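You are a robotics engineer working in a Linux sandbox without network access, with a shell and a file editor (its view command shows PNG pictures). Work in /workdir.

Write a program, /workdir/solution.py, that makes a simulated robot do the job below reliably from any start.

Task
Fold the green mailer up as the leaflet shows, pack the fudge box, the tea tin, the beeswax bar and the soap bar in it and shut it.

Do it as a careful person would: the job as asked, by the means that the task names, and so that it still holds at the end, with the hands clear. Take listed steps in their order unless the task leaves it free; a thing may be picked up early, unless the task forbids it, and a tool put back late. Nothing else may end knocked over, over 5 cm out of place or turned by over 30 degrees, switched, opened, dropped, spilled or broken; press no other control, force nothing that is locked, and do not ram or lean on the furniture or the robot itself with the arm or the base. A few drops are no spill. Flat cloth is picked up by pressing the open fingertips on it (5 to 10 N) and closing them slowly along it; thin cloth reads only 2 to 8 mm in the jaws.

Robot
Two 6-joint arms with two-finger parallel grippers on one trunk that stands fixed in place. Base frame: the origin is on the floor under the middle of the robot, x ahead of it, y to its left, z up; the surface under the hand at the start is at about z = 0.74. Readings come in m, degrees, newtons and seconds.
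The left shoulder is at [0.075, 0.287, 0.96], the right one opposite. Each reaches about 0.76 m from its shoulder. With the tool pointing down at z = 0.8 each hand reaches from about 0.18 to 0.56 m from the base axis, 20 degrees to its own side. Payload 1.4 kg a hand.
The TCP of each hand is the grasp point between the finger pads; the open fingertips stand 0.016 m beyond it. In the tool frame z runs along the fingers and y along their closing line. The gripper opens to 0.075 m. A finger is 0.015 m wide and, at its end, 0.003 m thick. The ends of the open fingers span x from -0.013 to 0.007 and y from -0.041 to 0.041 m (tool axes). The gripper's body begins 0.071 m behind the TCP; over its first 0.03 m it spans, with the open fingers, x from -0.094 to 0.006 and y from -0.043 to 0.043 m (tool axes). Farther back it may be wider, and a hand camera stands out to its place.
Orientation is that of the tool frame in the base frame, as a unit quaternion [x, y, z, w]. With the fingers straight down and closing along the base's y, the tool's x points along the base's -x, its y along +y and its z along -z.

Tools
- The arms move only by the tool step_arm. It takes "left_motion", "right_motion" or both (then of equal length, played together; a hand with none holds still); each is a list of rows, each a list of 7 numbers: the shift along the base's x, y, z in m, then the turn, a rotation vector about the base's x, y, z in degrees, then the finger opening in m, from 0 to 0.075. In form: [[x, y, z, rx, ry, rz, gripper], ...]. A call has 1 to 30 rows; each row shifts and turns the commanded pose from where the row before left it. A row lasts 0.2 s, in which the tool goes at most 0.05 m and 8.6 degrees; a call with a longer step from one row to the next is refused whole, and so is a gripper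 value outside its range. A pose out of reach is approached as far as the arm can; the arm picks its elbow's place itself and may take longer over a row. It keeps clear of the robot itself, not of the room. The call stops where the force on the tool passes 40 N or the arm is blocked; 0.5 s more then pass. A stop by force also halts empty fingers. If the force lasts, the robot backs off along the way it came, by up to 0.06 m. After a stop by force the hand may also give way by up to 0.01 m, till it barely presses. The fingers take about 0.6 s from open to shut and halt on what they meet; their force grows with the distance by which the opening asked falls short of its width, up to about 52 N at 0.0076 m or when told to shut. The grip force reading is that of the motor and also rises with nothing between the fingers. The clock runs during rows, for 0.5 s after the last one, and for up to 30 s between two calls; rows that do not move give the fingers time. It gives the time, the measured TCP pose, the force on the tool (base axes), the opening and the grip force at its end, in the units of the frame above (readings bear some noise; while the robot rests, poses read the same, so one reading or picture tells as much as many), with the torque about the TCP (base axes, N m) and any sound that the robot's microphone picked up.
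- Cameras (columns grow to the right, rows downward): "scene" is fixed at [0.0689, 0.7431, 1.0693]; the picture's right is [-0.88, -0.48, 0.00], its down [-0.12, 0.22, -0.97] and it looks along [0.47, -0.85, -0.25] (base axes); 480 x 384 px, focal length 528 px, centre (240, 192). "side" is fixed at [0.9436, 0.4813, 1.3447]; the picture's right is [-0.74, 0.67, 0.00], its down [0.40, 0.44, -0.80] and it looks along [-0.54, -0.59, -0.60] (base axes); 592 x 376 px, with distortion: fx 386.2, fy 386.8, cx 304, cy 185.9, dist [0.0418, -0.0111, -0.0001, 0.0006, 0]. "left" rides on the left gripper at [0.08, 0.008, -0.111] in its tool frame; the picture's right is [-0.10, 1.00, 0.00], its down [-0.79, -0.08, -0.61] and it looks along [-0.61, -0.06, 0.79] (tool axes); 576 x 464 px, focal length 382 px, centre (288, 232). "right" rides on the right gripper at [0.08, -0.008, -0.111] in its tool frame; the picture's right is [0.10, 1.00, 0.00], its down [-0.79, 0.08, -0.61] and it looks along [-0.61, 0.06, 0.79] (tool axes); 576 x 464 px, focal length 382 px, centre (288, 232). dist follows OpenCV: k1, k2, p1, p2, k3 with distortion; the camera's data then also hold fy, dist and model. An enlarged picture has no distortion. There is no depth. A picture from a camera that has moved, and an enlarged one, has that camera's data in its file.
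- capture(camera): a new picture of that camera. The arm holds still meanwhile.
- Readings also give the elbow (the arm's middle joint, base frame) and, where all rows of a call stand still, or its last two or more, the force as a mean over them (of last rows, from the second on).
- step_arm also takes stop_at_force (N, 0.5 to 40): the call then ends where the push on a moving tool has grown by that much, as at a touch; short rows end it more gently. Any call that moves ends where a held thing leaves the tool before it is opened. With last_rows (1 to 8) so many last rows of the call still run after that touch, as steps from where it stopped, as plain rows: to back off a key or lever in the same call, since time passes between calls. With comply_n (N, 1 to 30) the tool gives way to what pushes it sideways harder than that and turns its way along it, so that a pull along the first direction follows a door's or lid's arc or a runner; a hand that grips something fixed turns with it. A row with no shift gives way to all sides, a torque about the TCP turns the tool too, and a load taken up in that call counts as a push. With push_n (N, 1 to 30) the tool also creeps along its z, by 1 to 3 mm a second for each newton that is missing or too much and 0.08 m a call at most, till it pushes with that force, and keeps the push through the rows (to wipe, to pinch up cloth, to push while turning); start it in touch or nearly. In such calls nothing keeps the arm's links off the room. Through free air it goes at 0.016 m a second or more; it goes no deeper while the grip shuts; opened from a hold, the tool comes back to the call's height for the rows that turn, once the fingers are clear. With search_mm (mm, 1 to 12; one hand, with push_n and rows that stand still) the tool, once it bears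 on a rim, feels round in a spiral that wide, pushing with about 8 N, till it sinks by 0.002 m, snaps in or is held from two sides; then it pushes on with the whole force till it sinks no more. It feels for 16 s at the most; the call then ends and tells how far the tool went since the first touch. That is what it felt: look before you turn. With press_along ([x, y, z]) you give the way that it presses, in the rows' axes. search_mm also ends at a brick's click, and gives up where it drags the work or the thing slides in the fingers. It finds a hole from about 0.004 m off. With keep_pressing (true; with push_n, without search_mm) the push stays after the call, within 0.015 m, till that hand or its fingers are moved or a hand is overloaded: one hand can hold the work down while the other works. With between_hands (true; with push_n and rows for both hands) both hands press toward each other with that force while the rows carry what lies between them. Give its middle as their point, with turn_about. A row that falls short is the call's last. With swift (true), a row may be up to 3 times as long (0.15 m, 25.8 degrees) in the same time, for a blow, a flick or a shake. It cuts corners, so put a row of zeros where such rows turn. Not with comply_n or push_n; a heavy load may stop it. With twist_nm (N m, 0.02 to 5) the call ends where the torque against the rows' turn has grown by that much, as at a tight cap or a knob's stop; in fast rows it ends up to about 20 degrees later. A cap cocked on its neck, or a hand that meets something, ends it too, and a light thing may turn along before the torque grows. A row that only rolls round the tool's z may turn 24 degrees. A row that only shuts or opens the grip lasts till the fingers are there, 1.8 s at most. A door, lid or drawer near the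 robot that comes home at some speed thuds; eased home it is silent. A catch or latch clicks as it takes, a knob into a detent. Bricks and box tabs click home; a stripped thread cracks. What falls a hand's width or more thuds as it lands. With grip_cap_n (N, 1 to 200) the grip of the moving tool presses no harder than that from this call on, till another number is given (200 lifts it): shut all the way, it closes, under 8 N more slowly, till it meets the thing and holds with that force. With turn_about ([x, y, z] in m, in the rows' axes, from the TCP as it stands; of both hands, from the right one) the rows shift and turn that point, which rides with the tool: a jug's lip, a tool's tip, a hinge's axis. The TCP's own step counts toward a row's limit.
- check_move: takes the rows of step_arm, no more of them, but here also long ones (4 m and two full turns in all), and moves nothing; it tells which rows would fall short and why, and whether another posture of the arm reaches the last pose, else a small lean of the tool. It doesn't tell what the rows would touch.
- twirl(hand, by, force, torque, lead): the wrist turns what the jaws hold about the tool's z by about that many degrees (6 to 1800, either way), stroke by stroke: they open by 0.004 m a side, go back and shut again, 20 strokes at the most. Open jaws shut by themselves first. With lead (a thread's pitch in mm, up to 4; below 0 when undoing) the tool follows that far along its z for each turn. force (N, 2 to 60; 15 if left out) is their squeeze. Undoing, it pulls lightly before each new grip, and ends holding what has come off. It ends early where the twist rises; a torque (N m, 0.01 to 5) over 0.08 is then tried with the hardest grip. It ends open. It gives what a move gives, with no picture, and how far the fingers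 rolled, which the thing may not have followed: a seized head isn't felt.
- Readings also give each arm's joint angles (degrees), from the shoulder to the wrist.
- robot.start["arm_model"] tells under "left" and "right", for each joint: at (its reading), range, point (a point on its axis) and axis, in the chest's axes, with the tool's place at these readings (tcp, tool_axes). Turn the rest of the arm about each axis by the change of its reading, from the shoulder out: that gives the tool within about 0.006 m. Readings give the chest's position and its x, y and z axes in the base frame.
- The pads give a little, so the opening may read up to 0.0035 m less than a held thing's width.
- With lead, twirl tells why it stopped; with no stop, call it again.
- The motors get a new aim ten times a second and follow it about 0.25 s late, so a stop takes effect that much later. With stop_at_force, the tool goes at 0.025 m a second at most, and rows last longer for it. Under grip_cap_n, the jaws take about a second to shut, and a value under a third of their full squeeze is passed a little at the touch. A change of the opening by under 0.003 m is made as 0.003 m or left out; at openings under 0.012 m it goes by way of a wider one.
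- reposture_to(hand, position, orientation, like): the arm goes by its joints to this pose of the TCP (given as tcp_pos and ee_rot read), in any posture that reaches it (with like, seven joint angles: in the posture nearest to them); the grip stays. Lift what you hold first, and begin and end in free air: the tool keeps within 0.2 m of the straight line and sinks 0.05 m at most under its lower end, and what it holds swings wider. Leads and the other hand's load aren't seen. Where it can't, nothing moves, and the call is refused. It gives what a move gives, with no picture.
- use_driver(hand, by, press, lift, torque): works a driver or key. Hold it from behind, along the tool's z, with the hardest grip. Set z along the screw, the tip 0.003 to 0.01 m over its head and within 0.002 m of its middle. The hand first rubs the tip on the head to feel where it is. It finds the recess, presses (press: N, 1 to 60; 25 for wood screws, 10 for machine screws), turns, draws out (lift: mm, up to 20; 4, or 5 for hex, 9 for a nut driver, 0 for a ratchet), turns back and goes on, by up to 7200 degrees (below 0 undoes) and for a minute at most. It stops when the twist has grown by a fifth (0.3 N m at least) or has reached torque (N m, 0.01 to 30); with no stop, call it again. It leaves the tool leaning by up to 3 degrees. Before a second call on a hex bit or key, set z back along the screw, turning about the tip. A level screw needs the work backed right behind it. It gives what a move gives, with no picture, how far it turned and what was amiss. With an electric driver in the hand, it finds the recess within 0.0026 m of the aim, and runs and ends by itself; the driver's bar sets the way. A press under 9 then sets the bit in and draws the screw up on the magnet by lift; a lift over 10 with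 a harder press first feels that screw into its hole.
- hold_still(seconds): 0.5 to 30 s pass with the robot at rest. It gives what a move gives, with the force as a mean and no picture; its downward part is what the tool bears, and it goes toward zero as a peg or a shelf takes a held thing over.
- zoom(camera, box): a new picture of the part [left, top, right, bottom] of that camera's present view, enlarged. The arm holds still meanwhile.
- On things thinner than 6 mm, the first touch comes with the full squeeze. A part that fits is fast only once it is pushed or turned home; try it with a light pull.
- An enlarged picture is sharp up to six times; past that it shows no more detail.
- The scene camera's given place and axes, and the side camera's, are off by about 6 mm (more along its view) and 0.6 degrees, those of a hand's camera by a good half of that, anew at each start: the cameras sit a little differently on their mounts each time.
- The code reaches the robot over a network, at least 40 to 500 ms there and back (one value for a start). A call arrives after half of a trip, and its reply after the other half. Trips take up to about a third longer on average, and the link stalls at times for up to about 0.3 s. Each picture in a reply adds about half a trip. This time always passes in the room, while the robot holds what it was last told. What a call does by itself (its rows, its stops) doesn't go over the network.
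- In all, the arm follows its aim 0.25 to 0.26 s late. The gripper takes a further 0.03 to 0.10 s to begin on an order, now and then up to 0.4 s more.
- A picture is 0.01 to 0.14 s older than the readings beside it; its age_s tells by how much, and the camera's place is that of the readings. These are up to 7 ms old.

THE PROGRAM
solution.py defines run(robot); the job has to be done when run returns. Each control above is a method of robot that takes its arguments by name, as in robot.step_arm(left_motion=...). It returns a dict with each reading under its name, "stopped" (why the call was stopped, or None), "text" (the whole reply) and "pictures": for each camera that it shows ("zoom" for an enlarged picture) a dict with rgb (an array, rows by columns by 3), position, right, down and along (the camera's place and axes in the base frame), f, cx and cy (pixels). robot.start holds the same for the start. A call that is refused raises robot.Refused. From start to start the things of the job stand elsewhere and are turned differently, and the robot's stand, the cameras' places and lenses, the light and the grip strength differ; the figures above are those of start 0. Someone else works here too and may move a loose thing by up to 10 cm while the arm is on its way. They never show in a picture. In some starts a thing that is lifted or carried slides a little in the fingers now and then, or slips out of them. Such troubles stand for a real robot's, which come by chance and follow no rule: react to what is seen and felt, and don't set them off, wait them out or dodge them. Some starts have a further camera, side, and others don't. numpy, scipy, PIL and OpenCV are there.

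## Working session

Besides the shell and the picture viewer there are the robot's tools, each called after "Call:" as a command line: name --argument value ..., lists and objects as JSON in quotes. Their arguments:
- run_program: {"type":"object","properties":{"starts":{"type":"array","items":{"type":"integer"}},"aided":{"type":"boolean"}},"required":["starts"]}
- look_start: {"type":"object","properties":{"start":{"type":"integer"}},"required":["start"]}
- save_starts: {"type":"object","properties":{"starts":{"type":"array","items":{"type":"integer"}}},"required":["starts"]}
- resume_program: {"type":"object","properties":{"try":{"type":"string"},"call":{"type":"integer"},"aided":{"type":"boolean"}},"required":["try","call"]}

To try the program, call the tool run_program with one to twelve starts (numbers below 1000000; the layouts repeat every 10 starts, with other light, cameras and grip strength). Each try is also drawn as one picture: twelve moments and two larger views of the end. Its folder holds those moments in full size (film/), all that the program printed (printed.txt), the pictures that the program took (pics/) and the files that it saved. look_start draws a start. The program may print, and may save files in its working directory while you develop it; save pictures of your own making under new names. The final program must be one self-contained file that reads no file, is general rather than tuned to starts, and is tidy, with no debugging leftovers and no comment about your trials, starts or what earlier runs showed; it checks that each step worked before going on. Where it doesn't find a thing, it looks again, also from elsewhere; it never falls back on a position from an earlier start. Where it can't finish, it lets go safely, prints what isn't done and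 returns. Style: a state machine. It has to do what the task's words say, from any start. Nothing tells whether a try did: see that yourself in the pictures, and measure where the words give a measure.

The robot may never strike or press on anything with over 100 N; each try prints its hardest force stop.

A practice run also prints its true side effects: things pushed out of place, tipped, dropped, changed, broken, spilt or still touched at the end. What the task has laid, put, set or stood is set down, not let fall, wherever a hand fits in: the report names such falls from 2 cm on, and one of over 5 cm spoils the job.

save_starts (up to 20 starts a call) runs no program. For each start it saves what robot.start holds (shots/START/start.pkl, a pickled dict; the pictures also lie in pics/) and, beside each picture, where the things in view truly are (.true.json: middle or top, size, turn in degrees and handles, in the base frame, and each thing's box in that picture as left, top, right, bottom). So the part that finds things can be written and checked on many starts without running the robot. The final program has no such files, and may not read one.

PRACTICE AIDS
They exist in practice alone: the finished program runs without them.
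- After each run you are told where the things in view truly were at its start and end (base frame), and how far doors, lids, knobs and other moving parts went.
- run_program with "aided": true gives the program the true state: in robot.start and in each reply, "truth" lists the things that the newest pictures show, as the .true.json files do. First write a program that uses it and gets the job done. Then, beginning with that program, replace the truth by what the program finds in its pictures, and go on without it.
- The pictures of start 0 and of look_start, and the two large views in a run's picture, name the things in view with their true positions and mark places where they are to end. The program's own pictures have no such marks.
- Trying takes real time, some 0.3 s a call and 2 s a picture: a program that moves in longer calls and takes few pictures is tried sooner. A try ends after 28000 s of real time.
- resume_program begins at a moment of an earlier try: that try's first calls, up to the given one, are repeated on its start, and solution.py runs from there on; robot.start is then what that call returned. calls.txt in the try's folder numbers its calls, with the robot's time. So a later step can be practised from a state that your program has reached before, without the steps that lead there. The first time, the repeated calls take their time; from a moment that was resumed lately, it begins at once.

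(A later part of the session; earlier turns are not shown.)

```bash
cd /workdir; ls; ls dev; wc -l dev/*.py; cat dev/h_fold.py
```

```text
dev
dry
log
mont.py
pics
runs
shots
solution.py
start0
a_math.py
b_arm.py
build.sh
c_mailer.py
cand.pkl
d_vision.py
e2.py
e4.py
e5.py
e6.py
e7.py
e_rig.py
f_calib.py
g_place.py
h_fold.py
lib.py
log.txt
old
x_tmp.py
z_dev.py
zz_check.py
zz_dry.py
zzz_wrap.py
   98 dev/a_math.py
  172 dev/b_arm.py
  163 dev/c_mailer.py
  180 dev/d_vision.py
   30 dev/e2.py
   29 dev/e4.py
   14 dev/e5.py
    7 dev/e6.py
   12 dev/e7.py
  158 dev/e_rig.py
   86 dev/f_calib.py
   96 dev/g_place.py
  352 dev/h_fold.py
    3 dev/lib.py
  107 dev/x_tmp.py
   80 dev/z_dev.py
   84 dev/zz_check.py
   30 dev/zz_dry.py
    4 dev/zzz_wrap.py
 1705 total


# ---------------------------------------------------------------- folding
# Poses are given in mm and degrees for the right hand, and are mirrored for the left one.

WORKPLACE = Frame((0.38, 0, TABLE), turn(Z, -90))


def posed(mailer, arm, x, y, z, heading, lean, bank):
    """A fingertip frame in the mailer's frame; heading 0 is toward the lid."""
    s = -arm.side
    return mailer.frame @ Frame(vec(s * x, y, z) * MM, aim(90 + s * heading, lean, s * bank))


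def by_finger(frame, side, gap):
    """The frame that puts the finger on tool side `side` where `frame` is."""
    return frame @ Frame((0, -side * gap / 2, 0))


def pinching(mailer, arm, angle, along, out, lean, grip, moment=0.0, down=0.0):
    """A pinch on the front wall, which stands at `angle`; it turns the wall with `moment` and presses its crease down."""
    flap = mailer.flap("front", angle)
    frame = flap @ Frame((-arm.side * along * MM, out * MM, 0), turn(X, -90) @ aim(90 - 90 * arm.side, lean))
    axis = np.cross(*flap.axes.T[1:])
    lever = flap.origin - frame.origin
    return Stop(frame, grip, -down * Z, moment * axis + np.cross(lever - axis * (lever @ axis), -down * Z))


def raised(stop, height):
    return Stop(stop.frame.shifted(height * Z), stop.grip)


def withdrawn(stop, length):
    return Stop(stop.frame @ Frame((0, 0, -length)), stop.grip)


def loaded(frame, grip, force, moments):
    """A stop that exerts `force`, and the least torque with which each of the flaps' creases gets its moment."""
    axes = np.array([np.cross(*flap.axes.T[1:]) for flap, _ in moments])
    missing = [moment - axis @ np.cross(frame.origin - flap.origin, force) for axis, (flap, moment) in zip(axes, moments)]
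    return Stop(frame, grip, force, np.linalg.lstsq(axes, missing, rcond=None)[0])


# How an ear is pinched to overfold its wall: the place on it, the tool's slant, the ear's angle by the wall's.
EAR_GRIPS = {"front": ((37, 25), 39, ([52, 75, 95, 120, 145, 162], [30, 10, -2, -13, -26, -42])),
             "back": ((38, 41), 31, ([25, 50, 70, 92, 120, 152], [66, 60, 30, -8, -14, -17]))}


# The hand's heading, lean and bank while it pushes an ear, by the ear's angle.
EAR_PUSHES = {"front": ([-8, 70, 145], [(-72, 0, 30), (-69, -21, 23), (-63, -32, 20)]),
              "back": ([25, 85, 145], [(-4, -12, 52), (-11, 22, 54), (-10, 41, 35)])}


def ear_pinch(mailer, arm, wall, grip, moment=0.0, down=0.0, bend=None):
    (up, out), slant, bends = EAR_GRIPS[wall]
    name, side = f"{arm.name} {wall} ear", mailer.flap(wall)
    angle = np.degrees(np.arctan2(side.axes[2, 1], side.axes[2, 2]))
    bend = np.interp(angle, *bends) if bend is None else bend
    ear = mailer.flap(name, bend)
    frame = ear @ Frame((up * MM, out * MM, 0), turn(X, -90) @ turn(Y, slant) @ aim(0))
    inward = -unit(mailer.flap(wall, 0).axes[:, 1] * (X + Y))
    push = min(down * np.interp(angle, [110, 135], [0.2, 0]), moment / (up * MM)) * inward - down * Z
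    stop = loaded(frame, grip, push, [(side, moment), (ear, np.sign(bend) * resistance("ear", abs(bend)) * (down > 0))])
    stop.mailer = mailer.bent({name: bend})
    return stop


class Folder:
    """The hands' work on the mailer, and what is known of its state."""

    def __init__(self, rig, mailer):
        self.rig, self.mailer = rig, mailer

    def lookout(self, arm):
        return Stop(Frame((0.33, arm.side * 0.27, 0.975), aim(-arm.side * 70, 14)), OPEN)

    def observe(self, doubts=(), cameras=SIDE, rocking=False):
        rig = self.rig
        views = [rig.look(rig.arms[name]) if name in SIDE else rig.watch(name, self.mailer.corners()) for name in cameras]
        self.mailer, share = refit(views, self.mailer, doubts, rocking)
        return share

    def survey(self, doubts=(), rocking=False):
        self.rig.travel({arm: self.lookout(arm) for arm in self.rig.arms.values()}, rest=3)
        return self.observe(doubts, rocking=rocking)

    def hold(self, arm, x, y, heading, lean, bank, force=20, over=0.07):
        """Press the mailer on the table with the shut fingertips."""
        frame = posed(self.mailer.rocked(0), arm, x, y, 3, heading, lean, bank) @ Frame((-0.006 * np.sign(lean), 0, 0))
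        spot = Stop(frame, SHUT)
        self.rig.travel({arm: raised(spot, over)})
        self.rig.move({arm: raised(spot, 0.01)}, 0.15)
        self.rig.settle(arm, within=0.003)
        self.rig.move({arm: [Stop(frame, SHUT, -3 * Z), Stop(frame, SHUT, -force * Z)]}, 0.08)

    def let_go(self, arm, height=0.07):
        spot = Stop(arm.goal)
        self.rig.move({arm: [spot, raised(spot, 0.01), raised(spot, height)]}, 0.15, rest=0)

    def lift_front(self):
        """Hold the back wall and swing the floor up by the front edge: that leaves the edge and the lid in the air."""
        rig, arm, mailer = self.rig, self.rig.right, self.mailer.rocked(0)
        hinge, outward, bias = mailer.frame @ vec(0.062, BACK_Y, 0), -mailer.frame.axes[:, 1], np.zeros(3)

        def edge(angle, off=0.0, inward=0.0, lift=0.0, down=0.0):
            flap = mailer.rocked(angle).bent({"front": 0.4 * min(angle, 15)}).flap("front")
            point = flap @ vec(0.062, WALL + off, -CARD / 2)
            radial = unit(point - hinge)
            axes = mailer.flap("front", 0).axes @ turn(X, min(1.2 * angle, 14) - 3.5) @ aim(180)
            force = -inward * radial + lift * np.cross(radial, mailer.frame.axes[:, 0]) - down * Z
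            return Stop(by_finger(Frame(point + bias, axes), -1, OPEN), OPEN, force)

        self.hold(rig.left, 50, 109, 90, 35, 0)
        rig.move({arm: [raised(edge(0, 0.007), height) for height in (0.07, 0.02, 0.008)]}, 0.2, rest=3)
        rig.settle(arm, within=0.002)
        rig.move({arm: edge(0, 0.006, down=2)}, 0.03)
        bias = (arm.tip.origin - arm.goal.origin) * Z
        rig.move({arm: [edge(0, -0.002, down=1.5), edge(0, 0, 5, down=2), edge(0, 0, 5, down=15), edge(0, 0, 8, down=15)]}, 0.06)
        rig.move({arm: [edge(angle, 0, 8, 2.4 * min(1, angle / 14)) for angle in (0, 5, 10, 15, 20, 25, 30, 36)]}, 0.1)
        rig.move({arm: [edge(30, 0, 8, 1.2), edge(25, 0, 8, 1.2), edge(19, 0, 5), edge(18), edge(18, 0.012)]}, 0.08)
        self.mailer = mailer.rocked(10).bent({"back": 10})

    def fold_front(self, lift=62, most=130):
        rig, arm = self.rig, self.rig.right
        mailer = self.mailer.rocked(0)

        def pinch(angle, out, grip, moment=0.0, down=0.0):
            return pinching(mailer, arm, angle, 65, out, 33, grip, moment, down)

        def lifted(tilt, angle=45, most=0):
            state, moment = mailer.rocked(tilt), resistance("front", angle, 62)
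            force = state.frame.axes @ vec(0, 3 * (not most), (resistance("back", tilt, most) - moment) / (2 * BACK_Y))
            return loaded(pinching(state, arm, angle, 65, 30, 33, SHUT).frame, SHUT, force, [(state.flap("front"), moment)])

        def beside(height):
            axes = pinch(70, 0, OPEN).frame.axes
            return Stop(by_finger(Frame(mailer.frame @ vec(0.065, FRONT_Y - WALL - 0.011, height), axes), 1, OPEN), OPEN)

        rig.move({arm: beside(0.06)}, 0.15, rest=2)
        self.observe((), ("right", "scene"), rocking=True)
        mailer = self.mailer.rocked(0)
        rig.move({arm: [beside(0.04), beside(0.012)]}, 0.1)
        rig.settle(arm, within=0.002)
        rig.move({arm: [pinch(62, 30, 0.06), pinch(62, 30, 0.025)]}, 0.08)
        rig.move({arm: pinch(62, 30, SHUT, 0.35, 5)}, 0.08, rest=3)
        rig.move({arm: [lifted(20, 55), lifted(35, 48), lifted(48), lifted(lift)]}, 0.1, rest=2)
        rig.move({arm: [lifted(45, most=lift), lifted(springback(lift), most=lift)]}, 0.1)
        self.let_go(rig.left)
        rig.move({rig.left: self.lookout(rig.left)}, 0.25)
        rig.move({arm: [lifted(12, 52, lift), pinch(62, 30, SHUT, 0.35, 5)]}, 0.1)
        rig.move({arm: [pinch(angle, 30, SHUT, min(0.8, angle / 120), min(16, angle / 6)) for angle in np.linspace(70, most, 6)]}, 0.1, rest=2)
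        rest = most - 46
        rig.move({arm: [pinch(rest + 25, 30, SHUT, 0.45, 12), pinch(rest + 10, 30, SHUT, 0.2, 7), pinch(rest, 30, SHUT, 0, 2)]}, 0.1)
        rig.move({arm: pinch(rest, 30, 0.04)}, 0.1, rest=3)
        rig.move({arm: [pinch(rest, 90, 0.04), raised(pinch(rest, 90, 0.04), 0.06)]}, 0.15, rest=0)
        self.mailer = mailer.bent({"front": rest, "back": springback(lift) - 7})

    def take_front_ears(self):
        rig, mailer, spots = self.rig, self.mailer, {}
        for arm in rig.arms.values():
            frame, ear = ear_pinch(mailer, arm, "front", OPEN).frame, mailer.flap(arm.name + " front ear")
            spots[arm] = Stop(frame.shifted(ear.axes[:, 2] * (ear.axes[:, 2] @ (ear.origin - frame.origin))), 0.05)
        rig.travel({arm: raised(withdrawn(spot, 0.05), 0.03) for arm, spot in spots.items()})
        rig.move({arm: withdrawn(spot, 0.045) for arm, spot in spots.items()}, 0.2, rest=2)
        rig.settle(*spots, within=0.003)
        rig.move(spots, 0.08)
        rig.move({arm: ear_pinch(mailer, arm, "front", SHUT) for arm in spots}, 0.05, rest=4)

    def take_back_ears(self):
        """Squeeze the two ears by their edges so that they bend up, then pinch them."""
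        rig, mailer, arms = self.rig, self.mailer, self.rig.arms.values()
        bias = {arm: np.zeros(3) for arm in arms}

        def scoop(arm, bend, off=0.0, force=0.0, gap=0.06, down=0.0):
            name, pinch = arm.name + " back ear", ear_pinch(mailer, arm, "back", gap)
            inward, axes = pinch.mailer.flap(name).axes[:, 2], pinch.frame.axes
            low, edge = (mailer.flap(name, angle) @ vec(0.04, 0.061 + off, -CARD / 2) for angle in (0, bend))
            depth = min((low[2] - TABLE - 0.002) / -axes[2, 2], 0.02)
            stop = Stop(Frame(edge + gap / 2 * inward + depth * axes[:, 2] + bias[arm], axes), gap,
                        -force * mailer.flap(name, 0).axes[:, 1] - down * Z)
            stop.mailer = mailer.bent({name: bend})
            return stop

        rig.travel({arm: Stop(scoop(arm, 0, 0.02).frame.shifted(vec(-0.04, 0, 0.05)), 0.06) for arm in arms})
        rig.move({arm: raised(scoop(arm, 0, 0.012), 0.012) for arm in arms}, 0.1, rest=2)
        rig.settle(*arms, within=0.002)
        rig.move({arm: [scoop(arm, 0, 0.01), scoop(arm, 0, 0.01, down=3)] for arm in arms}, 0.04, rest=2)
        bias = {arm: (arm.tip.origin - arm.goal.origin) * Z for arm in arms}
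        rig.move({arm: [scoop(arm, 0, 0.01, down=1), scoop(arm, 0, 0, 1, down=1), scoop(arm, 0, 0, 3, down=1)] for arm in arms}, 0.05)
        rig.move({arm: [scoop(arm, bend, 0, 3) for bend in (10, 20, 30)] for arm in arms}, 0.08)
        rig.move({arm: [scoop(arm, bend, 0, 2.5) for bend in (38, 46, 54)] for arm in arms}, 0.06)
        rig.move({arm: scoop(arm, 62, 0, 2, 0.014) for arm in arms}, 0.03)
        rig.move({arm: ear_pinch(mailer, arm, "back", 0.014, down=1) for arm in arms}, 0.04, rest=2)
        rig.move({arm: ear_pinch(mailer, arm, "back", SHUT) for arm in arms}, 0.05, rest=3)

    def overfold(self, wall, start, most=156):
        """With both ears pinched: fold a wall nearly flat, so that it springs back to upright."""
        rig, mailer, arms = self.rig, self.mailer.rocked(0), self.rig.arms.values()
        before, rest = mailer.angles[wall] / 0.565 + 8, 88 if wall == "front" else 94
        downs = [2, 5, 10, 14, 15] if wall == "front" else [1, 2, 3, 8, 14]
        placed = Mailer(WORKPLACE, mailer.angles)

        def pinch(arm, angle, before, rock=0, firm=1.0):
            down = 0 if rock else np.interp(angle, [23, 60, 90, 120, 162], downs) * firm
            stop = ear_pinch(mailer.rocked(rock).bent({wall: angle}), arm, wall, SHUT, resistance(wall, angle, before) / 2, down)
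            if wall == "back" and before < 150:
                stop.frame = stop.frame.shifted(np.interp(angle, [60, 80, 105, 125], [0, 0.012, 0.012, 0]) * Z)
            return stop

        for way in (*start, [(0, 105), (0, 120)], [(0, 135), (0, 145)], [(0, most)]):
            rig.move({arm: [pinch(arm, angle, before, rock) for rock, angle in way] for arm in arms}, 0.1, rest=2)
            mailer = placed if way is start[0] and wall == "back" else mailer
        rig.move({arm: [pinch(arm, angle, 164) for angle in (148, 135, 120, 105)] + [pinch(arm, rest, 164, firm=0.3)] for arm in arms}, 0.1, rest=2)
        mailer = placed
        rig.move({arm: pinch(arm, rest, 164, firm=0.05) for arm in arms}, 0.05, rest=2)
        self.mailer = mailer.bent({wall: 88})
        if wall == "back":
            rig.move({arm: [ear_pinch(mailer.bent({wall: 78}), arm, wall, SHUT, bend=bend) for bend in (10, 35, 60, 30)] for arm in arms}, 0.12)
            self.mailer = mailer.bent({wall: 84, "left back ear": 28, "right back ear": 28})
        self.drop_ears()

    def drop_ears(self):
        spots = {arm: Stop(arm.goal, 0.03) for arm in self.rig.arms.values()}
        self.rig.move(spots, 0.05, rest=3)
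        self.rig.move({arm: [withdrawn(spot, 0.045), raised(withdrawn(spot, 0.05), 0.04)] for arm, spot in spots.items()}, 0.1, rest=0)

    def raise_front(self):
        self.take_front_ears()
        self.overfold("front", [[(max(-self.mailer.tilt, 0) / 2, 75), (0, 82), (0, 92)]])

    def raise_back(self):
        self.take_back_ears()
        self.overfold("back", [[(0, 35), (0, 50)], [(0, 60), (0, 70)], [(0, 81), (0, 92)]])

    def fold_ear(self, arm, wall, most=145):
        """Push an ear round with the shut fingertips, so far that it stays turned in."""
        rig, mailer, name = self.rig, self.mailer.rocked(0), f"{arm.name} {wall} ear"
        angles, attitudes = EAR_PUSHES[wall]

        def push(angle, off=0.0, before=0):
            flap, attitude = mailer.flap(name, angle), [np.interp(angle, angles, v) for v in zip(*attitudes)]
            frame = Frame(flap @ vec(0.026, 0.047, -0.006 - off), posed(mailer, arm, 0, 0, 0, *attitude).axes)
            stop = Stop(frame, SHUT, (off == 0) * 0.4 * resistance("ear", angle, before) / 0.047 * flap.axes[:, 2])
            stop.mailer = mailer.bent({name: angle})
            return stop

        now, rest = mailer.angles[name], springback(most)
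        rig.travel({arm: raised(withdrawn(push(now, 0.015), 0.06), 0.03)})
        rig.move({arm: withdrawn(push(now, 0.012), 0.04)}, 0.15, rest=2)
        rig.settle(arm, within=0.003)
        rig.move({arm: push(now, 0.008)}, 0.08)
        for part in np.linspace(now, most, 9).reshape(3, 3):
            rig.move({arm: [push(angle, before=now / 0.565 + 8) for angle in part]}, 0.1)
        rig.move({arm: [push(angle, before=most) for angle in np.linspace(most, rest, 5)] + [push(rest - 5, 0.01)]}, 0.1)
        rig.move({arm: raised(withdrawn(push(rest - 5, 0.012), 0.06), 0.05)}, 0.15, rest=0)
        self.mailer = mailer.bent({name: rest})

    def fold_ears(self, arm):
        other = self.rig.other(arm)
        self.hold(other, 38, 8, 90, 25, -10, 18, 0.1)
        for wall in ("back", "front"):
            self.fold_ear(arm, wall)
        self.rig.travel({arm: self.lookout(arm)})
        self.let_go(other, 0.1)

    def curled(self, arm, outer, roll):
        """The mailer with an outer wall at an angle, and its inner wall rolled over it by another."""
        top = np.interp(roll, [0, 20, 110, 180], [0, 10, 100, 90])
        return self.mailer.rocked(0).bent({arm.name + " outer": outer, arm.name + " top": top, arm.name + " inner": roll - top})

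    def rolling(self, arm, outer, roll, reach=45, bank=45.0, off=0.0, force=0.0, tilt=0.0, along=-8, clear=5):
        """One fingertip `reach` along a side flap's inner wall, on its outer face; the other stays `clear` of the outer wall."""
        mailer = self.curled(arm, outer, roll).rocked(tilt)
        flap, axes = mailer.flap(arm.name + " inner"), mailer.flap(arm.name + " outer", 0).axes @ turn(X, -bank)
        tip, push = flap @ vec(along * MM, reach * MM, -CARD / 2 - off * MM), force * flap.axes[:, 2]
        gap = max(SIDE_X + CARD / 2 + clear * MM - abs((mailer.frame.inverse() @ tip)[0]), 0) / np.cos(np.radians(bank))
        frame = Frame(tip + gap / 2 * axes[:, 1], axes @ aim(0, 24))
        stop = Stop(frame, gap, push, np.cross(tip - frame.origin, push))
        stop.mailer = mailer
        return stop

    def front_pinch(self, arm, grip, angle=92, tilt=0.0, down=0.0):
        stop = pinching(self.mailer.rocked(tilt), arm, angle, 55, 38, 25, grip, 0.012 * down, down)
        stop.mailer = self.mailer.rocked(tilt).bent({"front": angle})
        return stop

    def get_under_side(self, arm, tilt=25):
        """Tilt the mailer by its front wall with the other hand, and put a finger under the side flap."""
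        rig, other = self.rig, self.rig.other(arm)

        def under(reach, off, outer=0, tilt=tilt, along=-25):
            return self.rolling(arm, outer, outer, reach, off=off, tilt=tilt, along=along)

        ready = self.front_pinch(other, 0.04, self.mailer.angles["front"])
        rig.travel({other: raised(withdrawn(ready, 0.045), 0.03), arm: raised(under(95, 0), 0.06)})
        rig.move({other: withdrawn(ready, 0.04), arm: under(90, 8)}, 0.15, rest=2)
        rig.settle(other, arm, within=0.003)
        rig.move({other: ready}, 0.1)
        rig.move({other: Stop(ready.frame, SHUT)}, rest=4)
        rig.move({other: [self.front_pinch(other, SHUT, 88, tilt / 2), self.front_pinch(other, SHUT, 90, tilt)]}, 0.08, rest=2)
        rig.move({arm: [under(75, 28), under(48, 28)]}, 0.08)
        rig.move({other: [self.front_pinch(other, SHUT, 91, tilt / 2), self.front_pinch(other, SHUT), self.front_pinch(other, SHUT, down=12)],
                  arm: [under(47, 22, 6, tilt / 2, -20), under(45, 15, 12, 0, -15), under(45, 12, 14, 0, -15)]}, 0.06, rest=2)
        self.mailer = self.mailer.bent({"front": 92})

    def raise_side(self, arm):
        """Swing a side flap up and let it sink back, so that it stays off the table."""
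        rig, other = self.rig, self.rig.other(arm)
        rig.move({arm: [self.rolling(arm, outer, 16, 44, off=4, force=1.2) for outer in (30, 50, 70, 86)]}, 0.1)
        rig.move({arm: [self.rolling(arm, 65, 10, 44, off=4), self.rolling(arm, 45, 5, 44, off=6), self.rolling(arm, 30, 0, 50, off=12)]}, 0.1)
        rig.move({other: [self.front_pinch(other, SHUT, 91, down=3), self.front_pinch(other, SHUT, 89)]}, rest=2)
        free = self.front_pinch(other, 0.03, 89)
        rig.move({other: free}, rest=3)
        rig.move({other: raised(withdrawn(free, 0.04), 0.03), arm: self.rolling(arm, 30, 0, 85, off=15)}, 0.15, rest=0)
        self.mailer = self.curled(arm, 38, 5).bent({"front": 88})

    def back_pinch(self, arm, grip, wall=92, ear=90, down=0.0, clear=False):
        mailer = self.mailer.rocked(0).bent({"back": wall, arm.name + " back ear": ear})
        frame = mailer.flap(arm.name + " back ear") @ Frame((0.039, 0.046, 0), turn(X, -90) @ turn(Y, 52) @ aim(0))
        stop = loaded(frame, grip, -down * Z, [(mailer.flap("back"), 0.03)]) if clear else Stop(frame, grip, -down * Z)
        stop.mailer = mailer
        return stop

    def hold_back_wall(self, arm):
        """Pull the back wall upright by an ear, and press that ear on the floor."""
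        rig, wall, ear = self.rig, self.mailer.angles["back"], self.mailer.angles[arm.name + " back ear"]
        ready = self.back_pinch(arm, 0.04, wall, ear)
        rig.travel({arm: raised(withdrawn(ready, 0.05), 0.02)})
        rig.move({arm: withdrawn(ready, 0.04)}, 0.15, rest=2)
        rig.settle(arm, within=0.003)
        rig.move({arm: ready}, 0.1)
        rig.move({arm: Stop(ready.frame, SHUT)}, rest=4)
        rig.move({arm: [self.back_pinch(arm, SHUT, (wall + 90) / 2, (ear + 90) / 2, 1), self.back_pinch(arm, SHUT, down=2),
                        self.back_pinch(arm, SHUT, down=12)]}, 0.08, rest=2)
        self.mailer = self.mailer.bent({"back": 88, arm.name + " back ear": 90})

    def roll_side(self, arm):
        rig = self.rig
        # outer, roll, reach, bank, off, force
        way = [(50, 10, 38, 45, 4, 0.7), (70, 16, 38, 45, 3, 1), (88, 22, 38, 45, 3, 1.2),
               (90, 42, 38, 45, 3, 1.4), (90, 62, 38, 42, 3, 1.7), (90, 85, 38, 30, 2, 2), (90, 105, 38, 20, 2, 2.3),
               (90, 122, 38, 12, 1, 2.5), (90, 138, 38, 6, 1, 2.7), (90, 152, 38, 3, 0, 2.5), (90, 165, 38, 0, 0, 1.5), (90, 176, 38, 0, 0, 0)]
        way = [self.rolling(arm, *pose) for pose in way]
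        other = rig.other(arm)
        for stop in way:
            rig.move({arm: stop}, 0.08)
            if stop is way[3]:
                rig.move({other: self.back_pinch(other, SHUT, 88, down=5, clear=True)}, 0.03, rest=2)
        rig.move({arm: Stop(way[-1].frame, SHUT)}, rest=4)
        rig.move({arm: Stop(way[-1].frame, 0.03)}, rest=3)
        rig.move({arm: withdrawn(Stop(way[-1].frame, 0.03), 0.07)}, 0.1)
        self.mailer = self.curled(arm, 90, 180)
```

```bash
cd /workdir; cat dev/a_math.py dev/b_arm.py dev/c_mailer.py
```

```text
from functools import cached_property

import cv2
import numpy as np
from scipy.optimize import least_squares
from scipy.spatial import cKDTree
from scipy.spatial.transform import Rotation

# ---------------------------------------------------------------- geometry

X, Y, Z = np.eye(3)
MM = 0.001
CUBE = np.array([(x, y, z) for x in (-1, 1) for y in (-1, 1) for z in (-1, 1)])


def vec(*values):
    return np.array(values, float)


def unit(v):
    return v / np.linalg.norm(v)


def rot(v):
    """Rotation matrix of a rotation vector in radians."""
    return cv2.Rodrigues(np.asarray(v, float))[0]


def turn(axis, degrees):
    return rot(np.asarray(axis, float) * np.radians(degrees))


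def rotvec(matrix):
    return Rotation.from_matrix(matrix).as_rotvec()


def orthonormal(matrix):
    u, _, vt = np.linalg.svd(matrix)
    return u @ vt


def wrap(degrees):
    return (degrees + 180) % 360 - 180


def polar(degrees):
    return vec(np.cos(np.radians(degrees)), np.sin(np.radians(degrees)), 0)


def azimuth(v):
    return np.degrees(np.arctan2(v[1], v[0]))


def aim(heading, lean=0.0, bank=0.0):
    """Tool axes with the fingers' sloping edge toward `heading`.

    The fingers point down, then forward by `lean` and to the left by `bank` (degrees).
    """
    return turn(Z, heading) @ turn(X, bank) @ turn(Y, -lean) @ np.diag([-1.0, 1.0, -1.0])


class Frame:
    """A rigid placement: an origin and axes (the columns of a matrix)."""

    def __init__(self, origin=(0, 0, 0), axes=np.eye(3)):
        self.origin, self.axes = np.array(origin, float), axes

    def __matmul__(self, other):
        if isinstance(other, Frame):
            return Frame(self @ other.origin, self.axes @ other.axes)
        return np.asarray(other) @ self.axes.T + self.origin

    def inverse(self):
        return Frame(-self.origin @ self.axes, self.axes.T)

    def shifted(self, by):
        return Frame(self.origin + by, self.axes)

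    def nudged(self, step):
        """Shifted by step[:3] and turned about its origin by the rotation vector step[3:]."""
        return Frame(self.origin + step[:3], rot(step[3:]) @ self.axes)

    def minus(self, other):
        """The step that nudges `other` into this frame."""
        return np.r_[self.origin - other.origin, rotvec(self.axes @ other.axes.T)]

    def blend(self, other, share):
        return self.nudged(share * other.minus(self))

    @property
    def yaw(self):
        return azimuth(self.axes[:, 0])


def swing(point, axis, degrees):
    """The motion that turns about a line."""
    axes = turn(axis, degrees)
    return Frame(point - axes @ point, axes)


# ---------------------------------------------------------------- the arms

SIDE = {"left": 1, "right": -1}
JOINTS = [0, 1, 3, 4, 5, 6]
TIP = Frame((0, 0, 0.016))
WRIST = vec(-0.044, 0, -0.182)
OPEN, SHUT = 0.075, 0.0
STIFFNESS = vec(80, 80, 80, 10, 10, 10)           # N m per radian, joint by joint
DRAG = np.radians([0.2, 0.8, 0.55, 0.33, 0.38, 0.48])  # how far a joint trails its command
FLEX = np.radians([0.06, 0.05, 0.1, 0.66, 0.6, 0.6])    # radians per N m, unseen by the readings
LINK_MASS = (1.2, 0.9, 0.6, 0.8)

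# The arm's error terms and their spreads: joint zeros, sag, backlash, base and camera mount.
ZERO, SAG, LASH, BASE, MOUNT = (slice(6 * k, 6 * k + 6) for k in range(5))
ERROR_SPREAD = np.r_[np.radians([0.7, 0.7, 0.7, 3, 3, 3]), np.radians([0.01, 0.06, 0.1, 0.4, 0.3, 0.01]),
                     np.radians([0.1] * 6), [0.015] * 3, np.radians([0.8] * 3),
                     [0.003] * 3, np.radians([0.4] * 3)]


def finger_hulls(gap):
    """Convex pieces of the fingers and their rail, in the fingertip frame."""
    sections = [(0.0, -0.006, 0.003), (-0.018, -0.022, 0.007), (-0.046, -0.05, 0.014),
                (-0.066, -0.094, 0.023), (-0.088, -0.094, 0.023)]
    hulls = [[(x, side * (gap / 2 + y), z) for z, back, thick in pair for x in (0.006, back) for y in (0, thick)]
             for side in (1, -1) for pair in zip(sections, sections[1:])]
    hulls.append([(x, y, z) for x in (0.008, -0.096) for y in (-0.05, 0.05) for z in (-0.074, -0.106)])
    return np.array(hulls)


class Arm:
    """One arm: its kinematics as read, and the errors that lie between reading and truth."""

    def __init__(self, name, start):
        model, chest = start["arm_model"][name], vec(*start["chest position"])
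        self.name, self.side = name, SIDE[name]
        self.at = np.radians(model["at"])[JOINTS]
        self.range = np.radians(model["range"])[JOINTS]
        self.points = np.array(model["point"])[JOINTS] + chest
        self.axes = np.array([unit(a) for a in np.array(model["axis"])[JOINTS]])
        self.rest = Frame(model["tcp"] + chest, orthonormal(np.array(model["tool_axes"]).T)) @ TIP
        self.error = np.zeros(30)
        self.read(start)
        self.mount = self.reading.inverse() @ camera_frame(start["pictures"][name])
        self.lose_track()
        self.sense, self.trim, self.drag = np.zeros(6), np.zeros(6), DRAG.copy()
        self.doubt = np.tile(np.diag(np.radians([0.4, 0.2]) ** 2), (6, 1, 1))
        self.grip = self.gap

    def lose_track(self):
        """Take the readings for the command, which is not known exactly."""
        self.sent, self.command, self.wanted = self.reading, self.q.copy(), self.q.copy()
        self.load, self.lost = np.zeros(6), True

    def read(self, reply):
        name = self.name
        self.reading = Frame(reply[name + "_tcp_pos"], Rotation.from_quat(reply[name + "_ee_rot"]).as_matrix()) @ TIP
        self.q = self.solve(self.reading, np.radians(reply[name + "_joint angles"])[JOINTS])[0]
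        self.gap = reply[name + "_finger_gap"]

    def chain(self, q):
        """The fingertip frame, and each joint's point and axis, at joint angles q."""
        axes, shift = np.eye(3), np.zeros(3)
        points, lines = np.empty((6, 3)), np.empty((6, 3))
        for j, (line, point, angle) in enumerate(zip(self.axes, self.points, q - self.at)):
            points[j], lines[j] = axes @ point + shift, axes @ line
            axes = axes @ rot(line * angle)
            shift = points[j] - axes @ point
        return Frame(shift, axes) @ self.rest, points, lines

    def jacobian(self, q):
        tip, points, lines = self.chain(q)
        return tip, np.vstack([np.cross(lines, tip.origin - points).T, lines.T])

    def solve(self, goal, q, offset=0.0):
        """Joint angles for a fingertip frame, and by how much they miss it (m); at a joint's end the turn gives way."""
        weight, (low, high) = vec(1, 1, 1, 0.05, 0.05, 0.05), self.range.T + offset + [[0.01], [-0.01]]
        for _ in range(40):
            tip, jacobian = self.jacobian(q)
            miss, jacobian = goal.minus(tip) * weight, jacobian * weight[:, None]
            slope = miss @ jacobian
            jacobian = jacobian * ~((q <= low) & (slope < 0) | (q >= high) & (slope > 0))
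            step = np.linalg.solve(jacobian.T @ jacobian + 1e-6 * np.eye(6), miss @ jacobian)
            if np.abs(step).max() < 2e-5:
                break
            q = np.clip(q + step * min(1, 0.4 / np.abs(step).max()), low, high)
        return q, np.linalg.norm(miss)

    def gravity(self, q):
        tip, points, lines = self.chain(q)
        centres = [points[1:3].mean(0), points[2:4].mean(0), points[4], tip @ vec(-0.044, 0, -0.116)]
        weights = 9.8 * np.array(LINK_MASS)[:, None] * (np.arange(6) <= np.array([[1], [2], [3], [5]]))
        arms = np.array(centres)[:, None] - points
        return (weights * (arms[..., 0] * lines[:, 1] - arms[..., 1] * lines[:, 0])).sum(0)

    def footing(self, error):
        axes = rot(error[BASE][3:])
        return Frame(self.points[0] - axes @ self.points[0] + error[BASE][:3], axes)

    def true_tip(self, q, lag, error, torque=None):
        torque = self.gravity(q) if torque is None else torque
        bent = q + error[ZERO] + error[SAG] * torque + error[LASH] * np.tanh(lag / 0.002)
        return self.footing(error) @ self.chain(bent)[0]

    def true_mount(self, error):
        return self.mount.nudged(error[MOUNT])

    @property
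    def tip(self):
        """Where the fingertips truly are."""
        return self.true_tip(self.q - self.flex(self.q, self.load), self.command - self.q, self.error)

    @property
    def goal(self):
        """Where the fingertips are meant to be."""
        return self.true_tip(self.wanted - self.flex(self.wanted, self.load), np.zeros(6), self.error)

    @property
    def push(self):
        """The force that the fingertips exert, judged by how far the joints stay behind."""
        levers = self.jacobian(self.q)[1][:3].T / STIFFNESS[:, None]
        return self.load[:3] + np.linalg.lstsq(levers, self.wanted - self.q, rcond=None)[0]

    def hulls(self):
        """Convex pieces that hold the whole arm."""
        tip, (_, shoulder, elbow, knuckle, motor, _) = self.tip, self.chain(self.q)[1]
        wrist, palm, eye = tip @ np.array([WRIST, (-0.044, 0, -0.125), self.mount.origin])
        limbs = [(shoulder, elbow, 0.06), (elbow, knuckle, 0.06), (knuckle, wrist, 0.04), (wrist, palm, 0.032),
                 (wrist, wrist + 0.07 * unit(motor - wrist), 0.034), (palm, eye, 0.007), (eye, eye, 0.025)]
        return [*(tip @ finger_hulls(self.gap)), *(np.r_[a + r * CUBE, b + r * CUBE] for a, b, r in limbs)]

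    def flex(self, q, load):
        """How far the links bend back behind the joints' readings under a load."""
        return FLEX * (load @ self.jacobian(q)[1]) if load.any() else 0

    def angles_for(self, goal, near=None, load=np.zeros(6)):
        """The joint readings that put the fingertips truly at `goal`, and the miss (m)."""
        near = self.wanted if near is None else near
        offset = self.error[ZERO] + self.error[SAG] * self.gravity(near)
        q, miss = self.solve(self.footing(self.error).inverse() @ goal, near + offset, offset)
        return q - self.error[ZERO] - self.error[SAG] * self.gravity(q - offset) + self.flex(q, load), miss

    def learn(self):
        """In free air: revise each joint's offset and drag from where it has come to rest."""
        short = self.wanted - self.q
        for j, sense in enumerate(self.sense):
            doubt, cause = self.doubt[j] + np.diag(np.radians([0.1, 0.05]) ** 2), vec(1, sense)
            gain = doubt @ cause / (cause @ doubt @ cause + np.radians(0.12) ** 2)
            self.doubt[j] = doubt - np.outer(gain, cause @ doubt)
            self.trim[j], self.drag[j] = (self.trim[j], self.drag[j]) + gain * np.clip(short[j], -0.015, 0.015)
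        self.drag = np.clip(self.drag, 0.3 * DRAG, 2 * DRAG)
        self.sense = np.where(np.abs(short) > 0.001, np.sign(short), self.sense)

    def outreach(self, frame):
        """The frame, tilted away from the shoulder as far as the arm needs to reach it in comfort."""
        axis = np.cross(unit((frame.origin - self.points[0]) * vec(1, 1, 0)), Z)
        tilted = [Frame(frame.origin, turn(axis, tilt) @ frame.axes) for tilt in range(0, 52, 3)]
        return max(tilted, key=lambda option: min(self.slack(option), 8))

    def posture(self, goal):
        """As angles_for, whatever the arm's present posture."""
        bearing = -self.side * azimuth(goal @ WRIST - self.points[0])
        seeds = [np.radians([bearing, 40, 80, 50, yaw, roll]) for yaw in (45, 90, 135) for roll in (-80, 0, 80)]
        return self.angles_for(goal, max(seeds, key=lambda q: np.trace(self.chain(q)[0].axes.T @ goal.axes)))

    def slack(self, goal):
        """The least distance of a joint from its end at `goal` (degrees); negative if out of reach."""
        q, miss = self.posture(goal)
        if miss > 0.0002:
            return -1000 * miss
        return np.degrees(min(np.abs(q[:, None] - self.range).min(), q[2] - np.radians(50)))


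# ---------------------------------------------------------------- the mailer
# Its frame: the origin under the middle of the floor, x to its right side, y toward the lid.

TABLE = 0.74
CARD = 2.9 * MM
FRONT_Y, BACK_Y, SIDE_X, EAR_X, WALL = -0.0665, 0.0665, 0.1083, 0.105, 0.0632
LID_Y, TUCK_Y, WING_X, INNER = 0.1297, 0.259, 0.0972, 0.0607
CREASE_STIFFNESS = {"front": 1.0, "back": 1.0, "lid": 0.92, "tuck": 0.87, "ear": 0.27, "side": 0.65, "wing": 0.58}


def springback(angle):
    """Where a crease comes to rest after it was bent to `angle`."""
    return max(0.565 * (angle - 8), 0)


def resistance(kind, angle, most=0):
    """The moment that holds a crease at `angle` when it has been bent to `most` before."""
    return CREASE_STIFFNESS[kind] * np.radians(max(angle - springback(max(angle, most)), 0))


def mirrored(half):
    return half + [(-x, y) for x, y in half[::-1] if x]


def panel_table():
    """Each panel's name, parent, a point of its crease, the way it extends, and its outline (mm)."""
    panels = [
        ("floor", None, (0, 0), (0, 1), mirrored([(108.3, -66.5), (108.3, 66.5)])),
        ("front", "floor", (0, -66.5), (0, -1), mirrored(
            [(0, -118.5), (4, -119.3), (7.8, -121.7), (10.2, -125.3), (11, -129.5), (105.3, -129.5), (105.3, -66.5)])),
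        ("back", "floor", (0, 66.5), (0, 1), mirrored([(105.3, 66.5), (105.3, 129.7)])),
        ("lid", "back", (0, 129.7), (0, 1), mirrored([(97.2, 129.7), (97.2, 259.3)])),
        ("tuck", "lid", (0, 259.3), (0, 1), mirrored(
            [(92, 259.3), (92, 296), (90.5, 303.5), (86, 310), (79.5, 314.3), (72, 315.8)]))]
    ear = [(105.3, 69.5), (163.5, 69.5), (166.5, 72.5), (166.5, 112), (143, 124.5), (105.3, 126.8)]
    wing = [(97.2, 131.4), (104, 132.5), (112, 136.5), (120, 142.3), (128, 150.5), (135, 159.5),
            (150.3, 187), (150.3, 234), (97.2, 252.8)]
    for hand, s in SIDE.items():
        for name, parent, crease, outline in (
                ("front ear", "front", (105.3, -66.5), [(x, -y) for x, y in ear]),
                ("back ear", "back", (105.3, 66.5), ear),
                ("outer", "floor", (108.3, 0), [(108.3, -68), (171.4, -68), (171.4, 68), (108.3, 68)]),
                ("top", hand + " outer", (171.4, 0), [(171.4, -64.5), (177.8, -64.2), (177.8, 64.2), (171.4, 64.5)]),
                ("inner", hand + " top", (177.8, 0), [(177.8, -64.2), (238.5, -61), (238.5, 61), (177.8, 64.2)]),
                ("wing", "lid", (97.2, 129.7), wing)):
            panels.append((f"{hand} {name}", parent, (-s * crease[0], crease[1]), (-s, 0), [(-s * x, y) for x, y in outline]))
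    return panels


class Pattern:
    """The die-cut shape: which panel lies where, and points along all edges."""
    CELL, CORNER, SPACING = 0.25 * MM, vec(-0.26, -0.15), 2 * MM

    def __init__(self):
        table = panel_table()
        self.names = [row[0] for row in table]
        self.parent = [self.names.index(row[1]) if row[1] else -1 for row in table]
        self.crease = np.array([(x * MM, y * MM, CARD / 2) for _, _, (x, y), _, _ in table])
        self.axis = np.array([np.cross(vec(*row[3], 0), Z) for row in table])
        self.outlines = [np.array(row[4]) * MM for row in table]
        self.moves_with = np.eye(len(table), dtype=bool)
        for k, parent in enumerate(self.parent[1:], 1):
            self.moves_with[k] |= self.moves_with[parent]
        slots = [np.array([(99.3, 20.8), (104, 20.8), (104, 48.3), (99.3, 48.3)]) * [a * MM, b * MM]
                 for a in (1, -1) for b in (1, -1)]
        loops = [(k, loop, k) for k, loop in enumerate(self.outlines)] + [(0, loop, -1) for loop in slots]
        self.map = np.zeros((1920, 2080), np.uint8)
        for _, loop, fill in loops:
            corners = np.int32(np.round(((loop - self.CORNER) / self.CELL - 0.5) * 16))
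            cv2.fillPoly(self.map, [corners], fill + 1, shift=4)
        rows = []
        for k, loop, fill in loops:
            following = np.roll(loop, -1, 0)
            winding = np.sign(np.sum(loop[:, 0] * following[:, 1] - loop[:, 1] * following[:, 0]))
            for a, b in zip(loop, following):
                count = int(np.ceil(np.linalg.norm(b - a) / self.SPACING))
                out = unit(vec(b[1] - a[1], a[0] - b[0])) * (winding if fill >= 0 else -winding)
                rows += [(*(a + (b - a) * (i + 0.5) / count), *out, k) for i in range(count)]
        rows = np.array(rows)
        self.edge, self.outward, self.owner = rows[:, :2], rows[:, 2:4], rows[:, 4].astype(int)
        self.neighbour = self.panel_at(self.edge + 0.6 * MM * self.outward)
        self.tree = cKDTree(self.edge[::4])

    def distance(self, xy):
        """How far points lie beside the flat blank."""
        return np.where(self.panel_at(xy) < 0, self.tree.query(xy, distance_upper_bound=0.2)[0], 0)

    def panel_at(self, xy):
        """The panel's index at points of the flat blank, -1 beside it."""
        cell = np.clip((xy - self.CORNER) / self.CELL, 0, vec(2079, 1919)).astype(int)
        return self.map[cell[..., 1], cell[..., 0]].astype(int) - 1


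PATTERN = Pattern()


class Mailer:
    """The mailer's place and the angles of its creases (degrees; 90 is folded)."""

    def __init__(self, frame, angles=None):
        self.frame = frame
        self.angles = dict.fromkeys(PATTERN.names, 0.0) | (angles or {})

    def bent(self, angles):
        return Mailer(self.frame, self.angles | angles)

    def rocked(self, degrees):
        """With the floor tilted up about the back crease by that much."""
        hinge, axes = self.frame @ vec(0, BACK_Y, 0), turn(Z, self.frame.yaw)
        level = Frame(vec(*hinge[:2], TABLE) - axes @ vec(0, BACK_Y, 0), axes)
        return Mailer(level @ swing(vec(0, BACK_Y, CARD / 2), X, -degrees), self.angles)

    @property
    def tilt(self):
        return np.degrees(np.arcsin(self.frame.axes[2, 1]))

    def panels(self):
        """For each panel, the motion that takes its flat place to its place in the room."""
        frames = [self.frame]
        for k, name in enumerate(PATTERN.names[1:], 1):
            frames.append(frames[PATTERN.parent[k]] @ swing(PATTERN.crease[k], PATTERN.axis[k], self.angles[name]))
        return frames

    def panel(self, name):
        return self.panels()[PATTERN.names.index(name)]

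    def flap(self, name, angle=None):
        """A flap's frame, at its own angle or another: x along its crease, y out across it, z off its inner face.

        Flaps that mirror each other get frames that do, so some of these are left-handed.
        """
        k = PATTERN.names.index(name)
        out = np.cross(Z, PATTERN.axis[k])
        along = X if out[1] else -Y if "front" in name else Y
        lying = Frame(PATTERN.crease[k], np.c_[along, out, Z])
        return self.bent({} if angle is None else {name: angle}).panel(name) @ lying

    def corners(self):
        return np.concatenate([frame @ np.c_[outline, np.zeros(len(outline))]
                               for frame, outline in zip(self.panels(), PATTERN.outlines)])

    def visible_edges(self, eye):
        """Edge points of the faces seen from `eye`: places, outward directions, tangents and panels."""
        frames = self.panels()
        origins, axes = np.array([f.origin for f in frames]), np.array([f.axes for f in frames])
        eyes = np.einsum("kji,kj->ki", axes, eye - origins)
        facing = eyes[:, 2] > CARD / 2
        keep = (PATTERN.neighbour < 0) | (facing[PATTERN.neighbour] != facing[PATTERN.owner])
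        owner, outward = PATTERN.owner[keep], PATTERN.outward[keep]
        local = np.c_[PATTERN.edge[keep], CARD * facing[owner]]
        points = np.einsum("nij,nj->ni", axes[owner], local) + origins[owner]
        sight = points - eye
        seen = np.abs((sight * axes[owner, :, 2]).sum(1)) > 0.1 * np.linalg.norm(sight, axis=1)
        for k in range(len(frames)):
            rays = sight @ axes[k]
            share = (CARD / 2 - eyes[k, 2]) / np.where(np.abs(rays[:, 2]) < 1e-9, 1e-9, rays[:, 2])
            hit = PATTERN.panel_at(eyes[k, :2] + share[:, None] * rays[:, :2]) == k
            seen &= ~(hit & (share > 0) & (share < 0.998) & (owner != k))
        plane = axes[owner[seen], :, :2]
        return (points[seen], np.einsum("nij,nj->ni", plane, outward[seen]),
                np.einsum("nij,nj->ni", plane, outward[seen][:, ::-1] * [-1, 1]), owner[seen])
```

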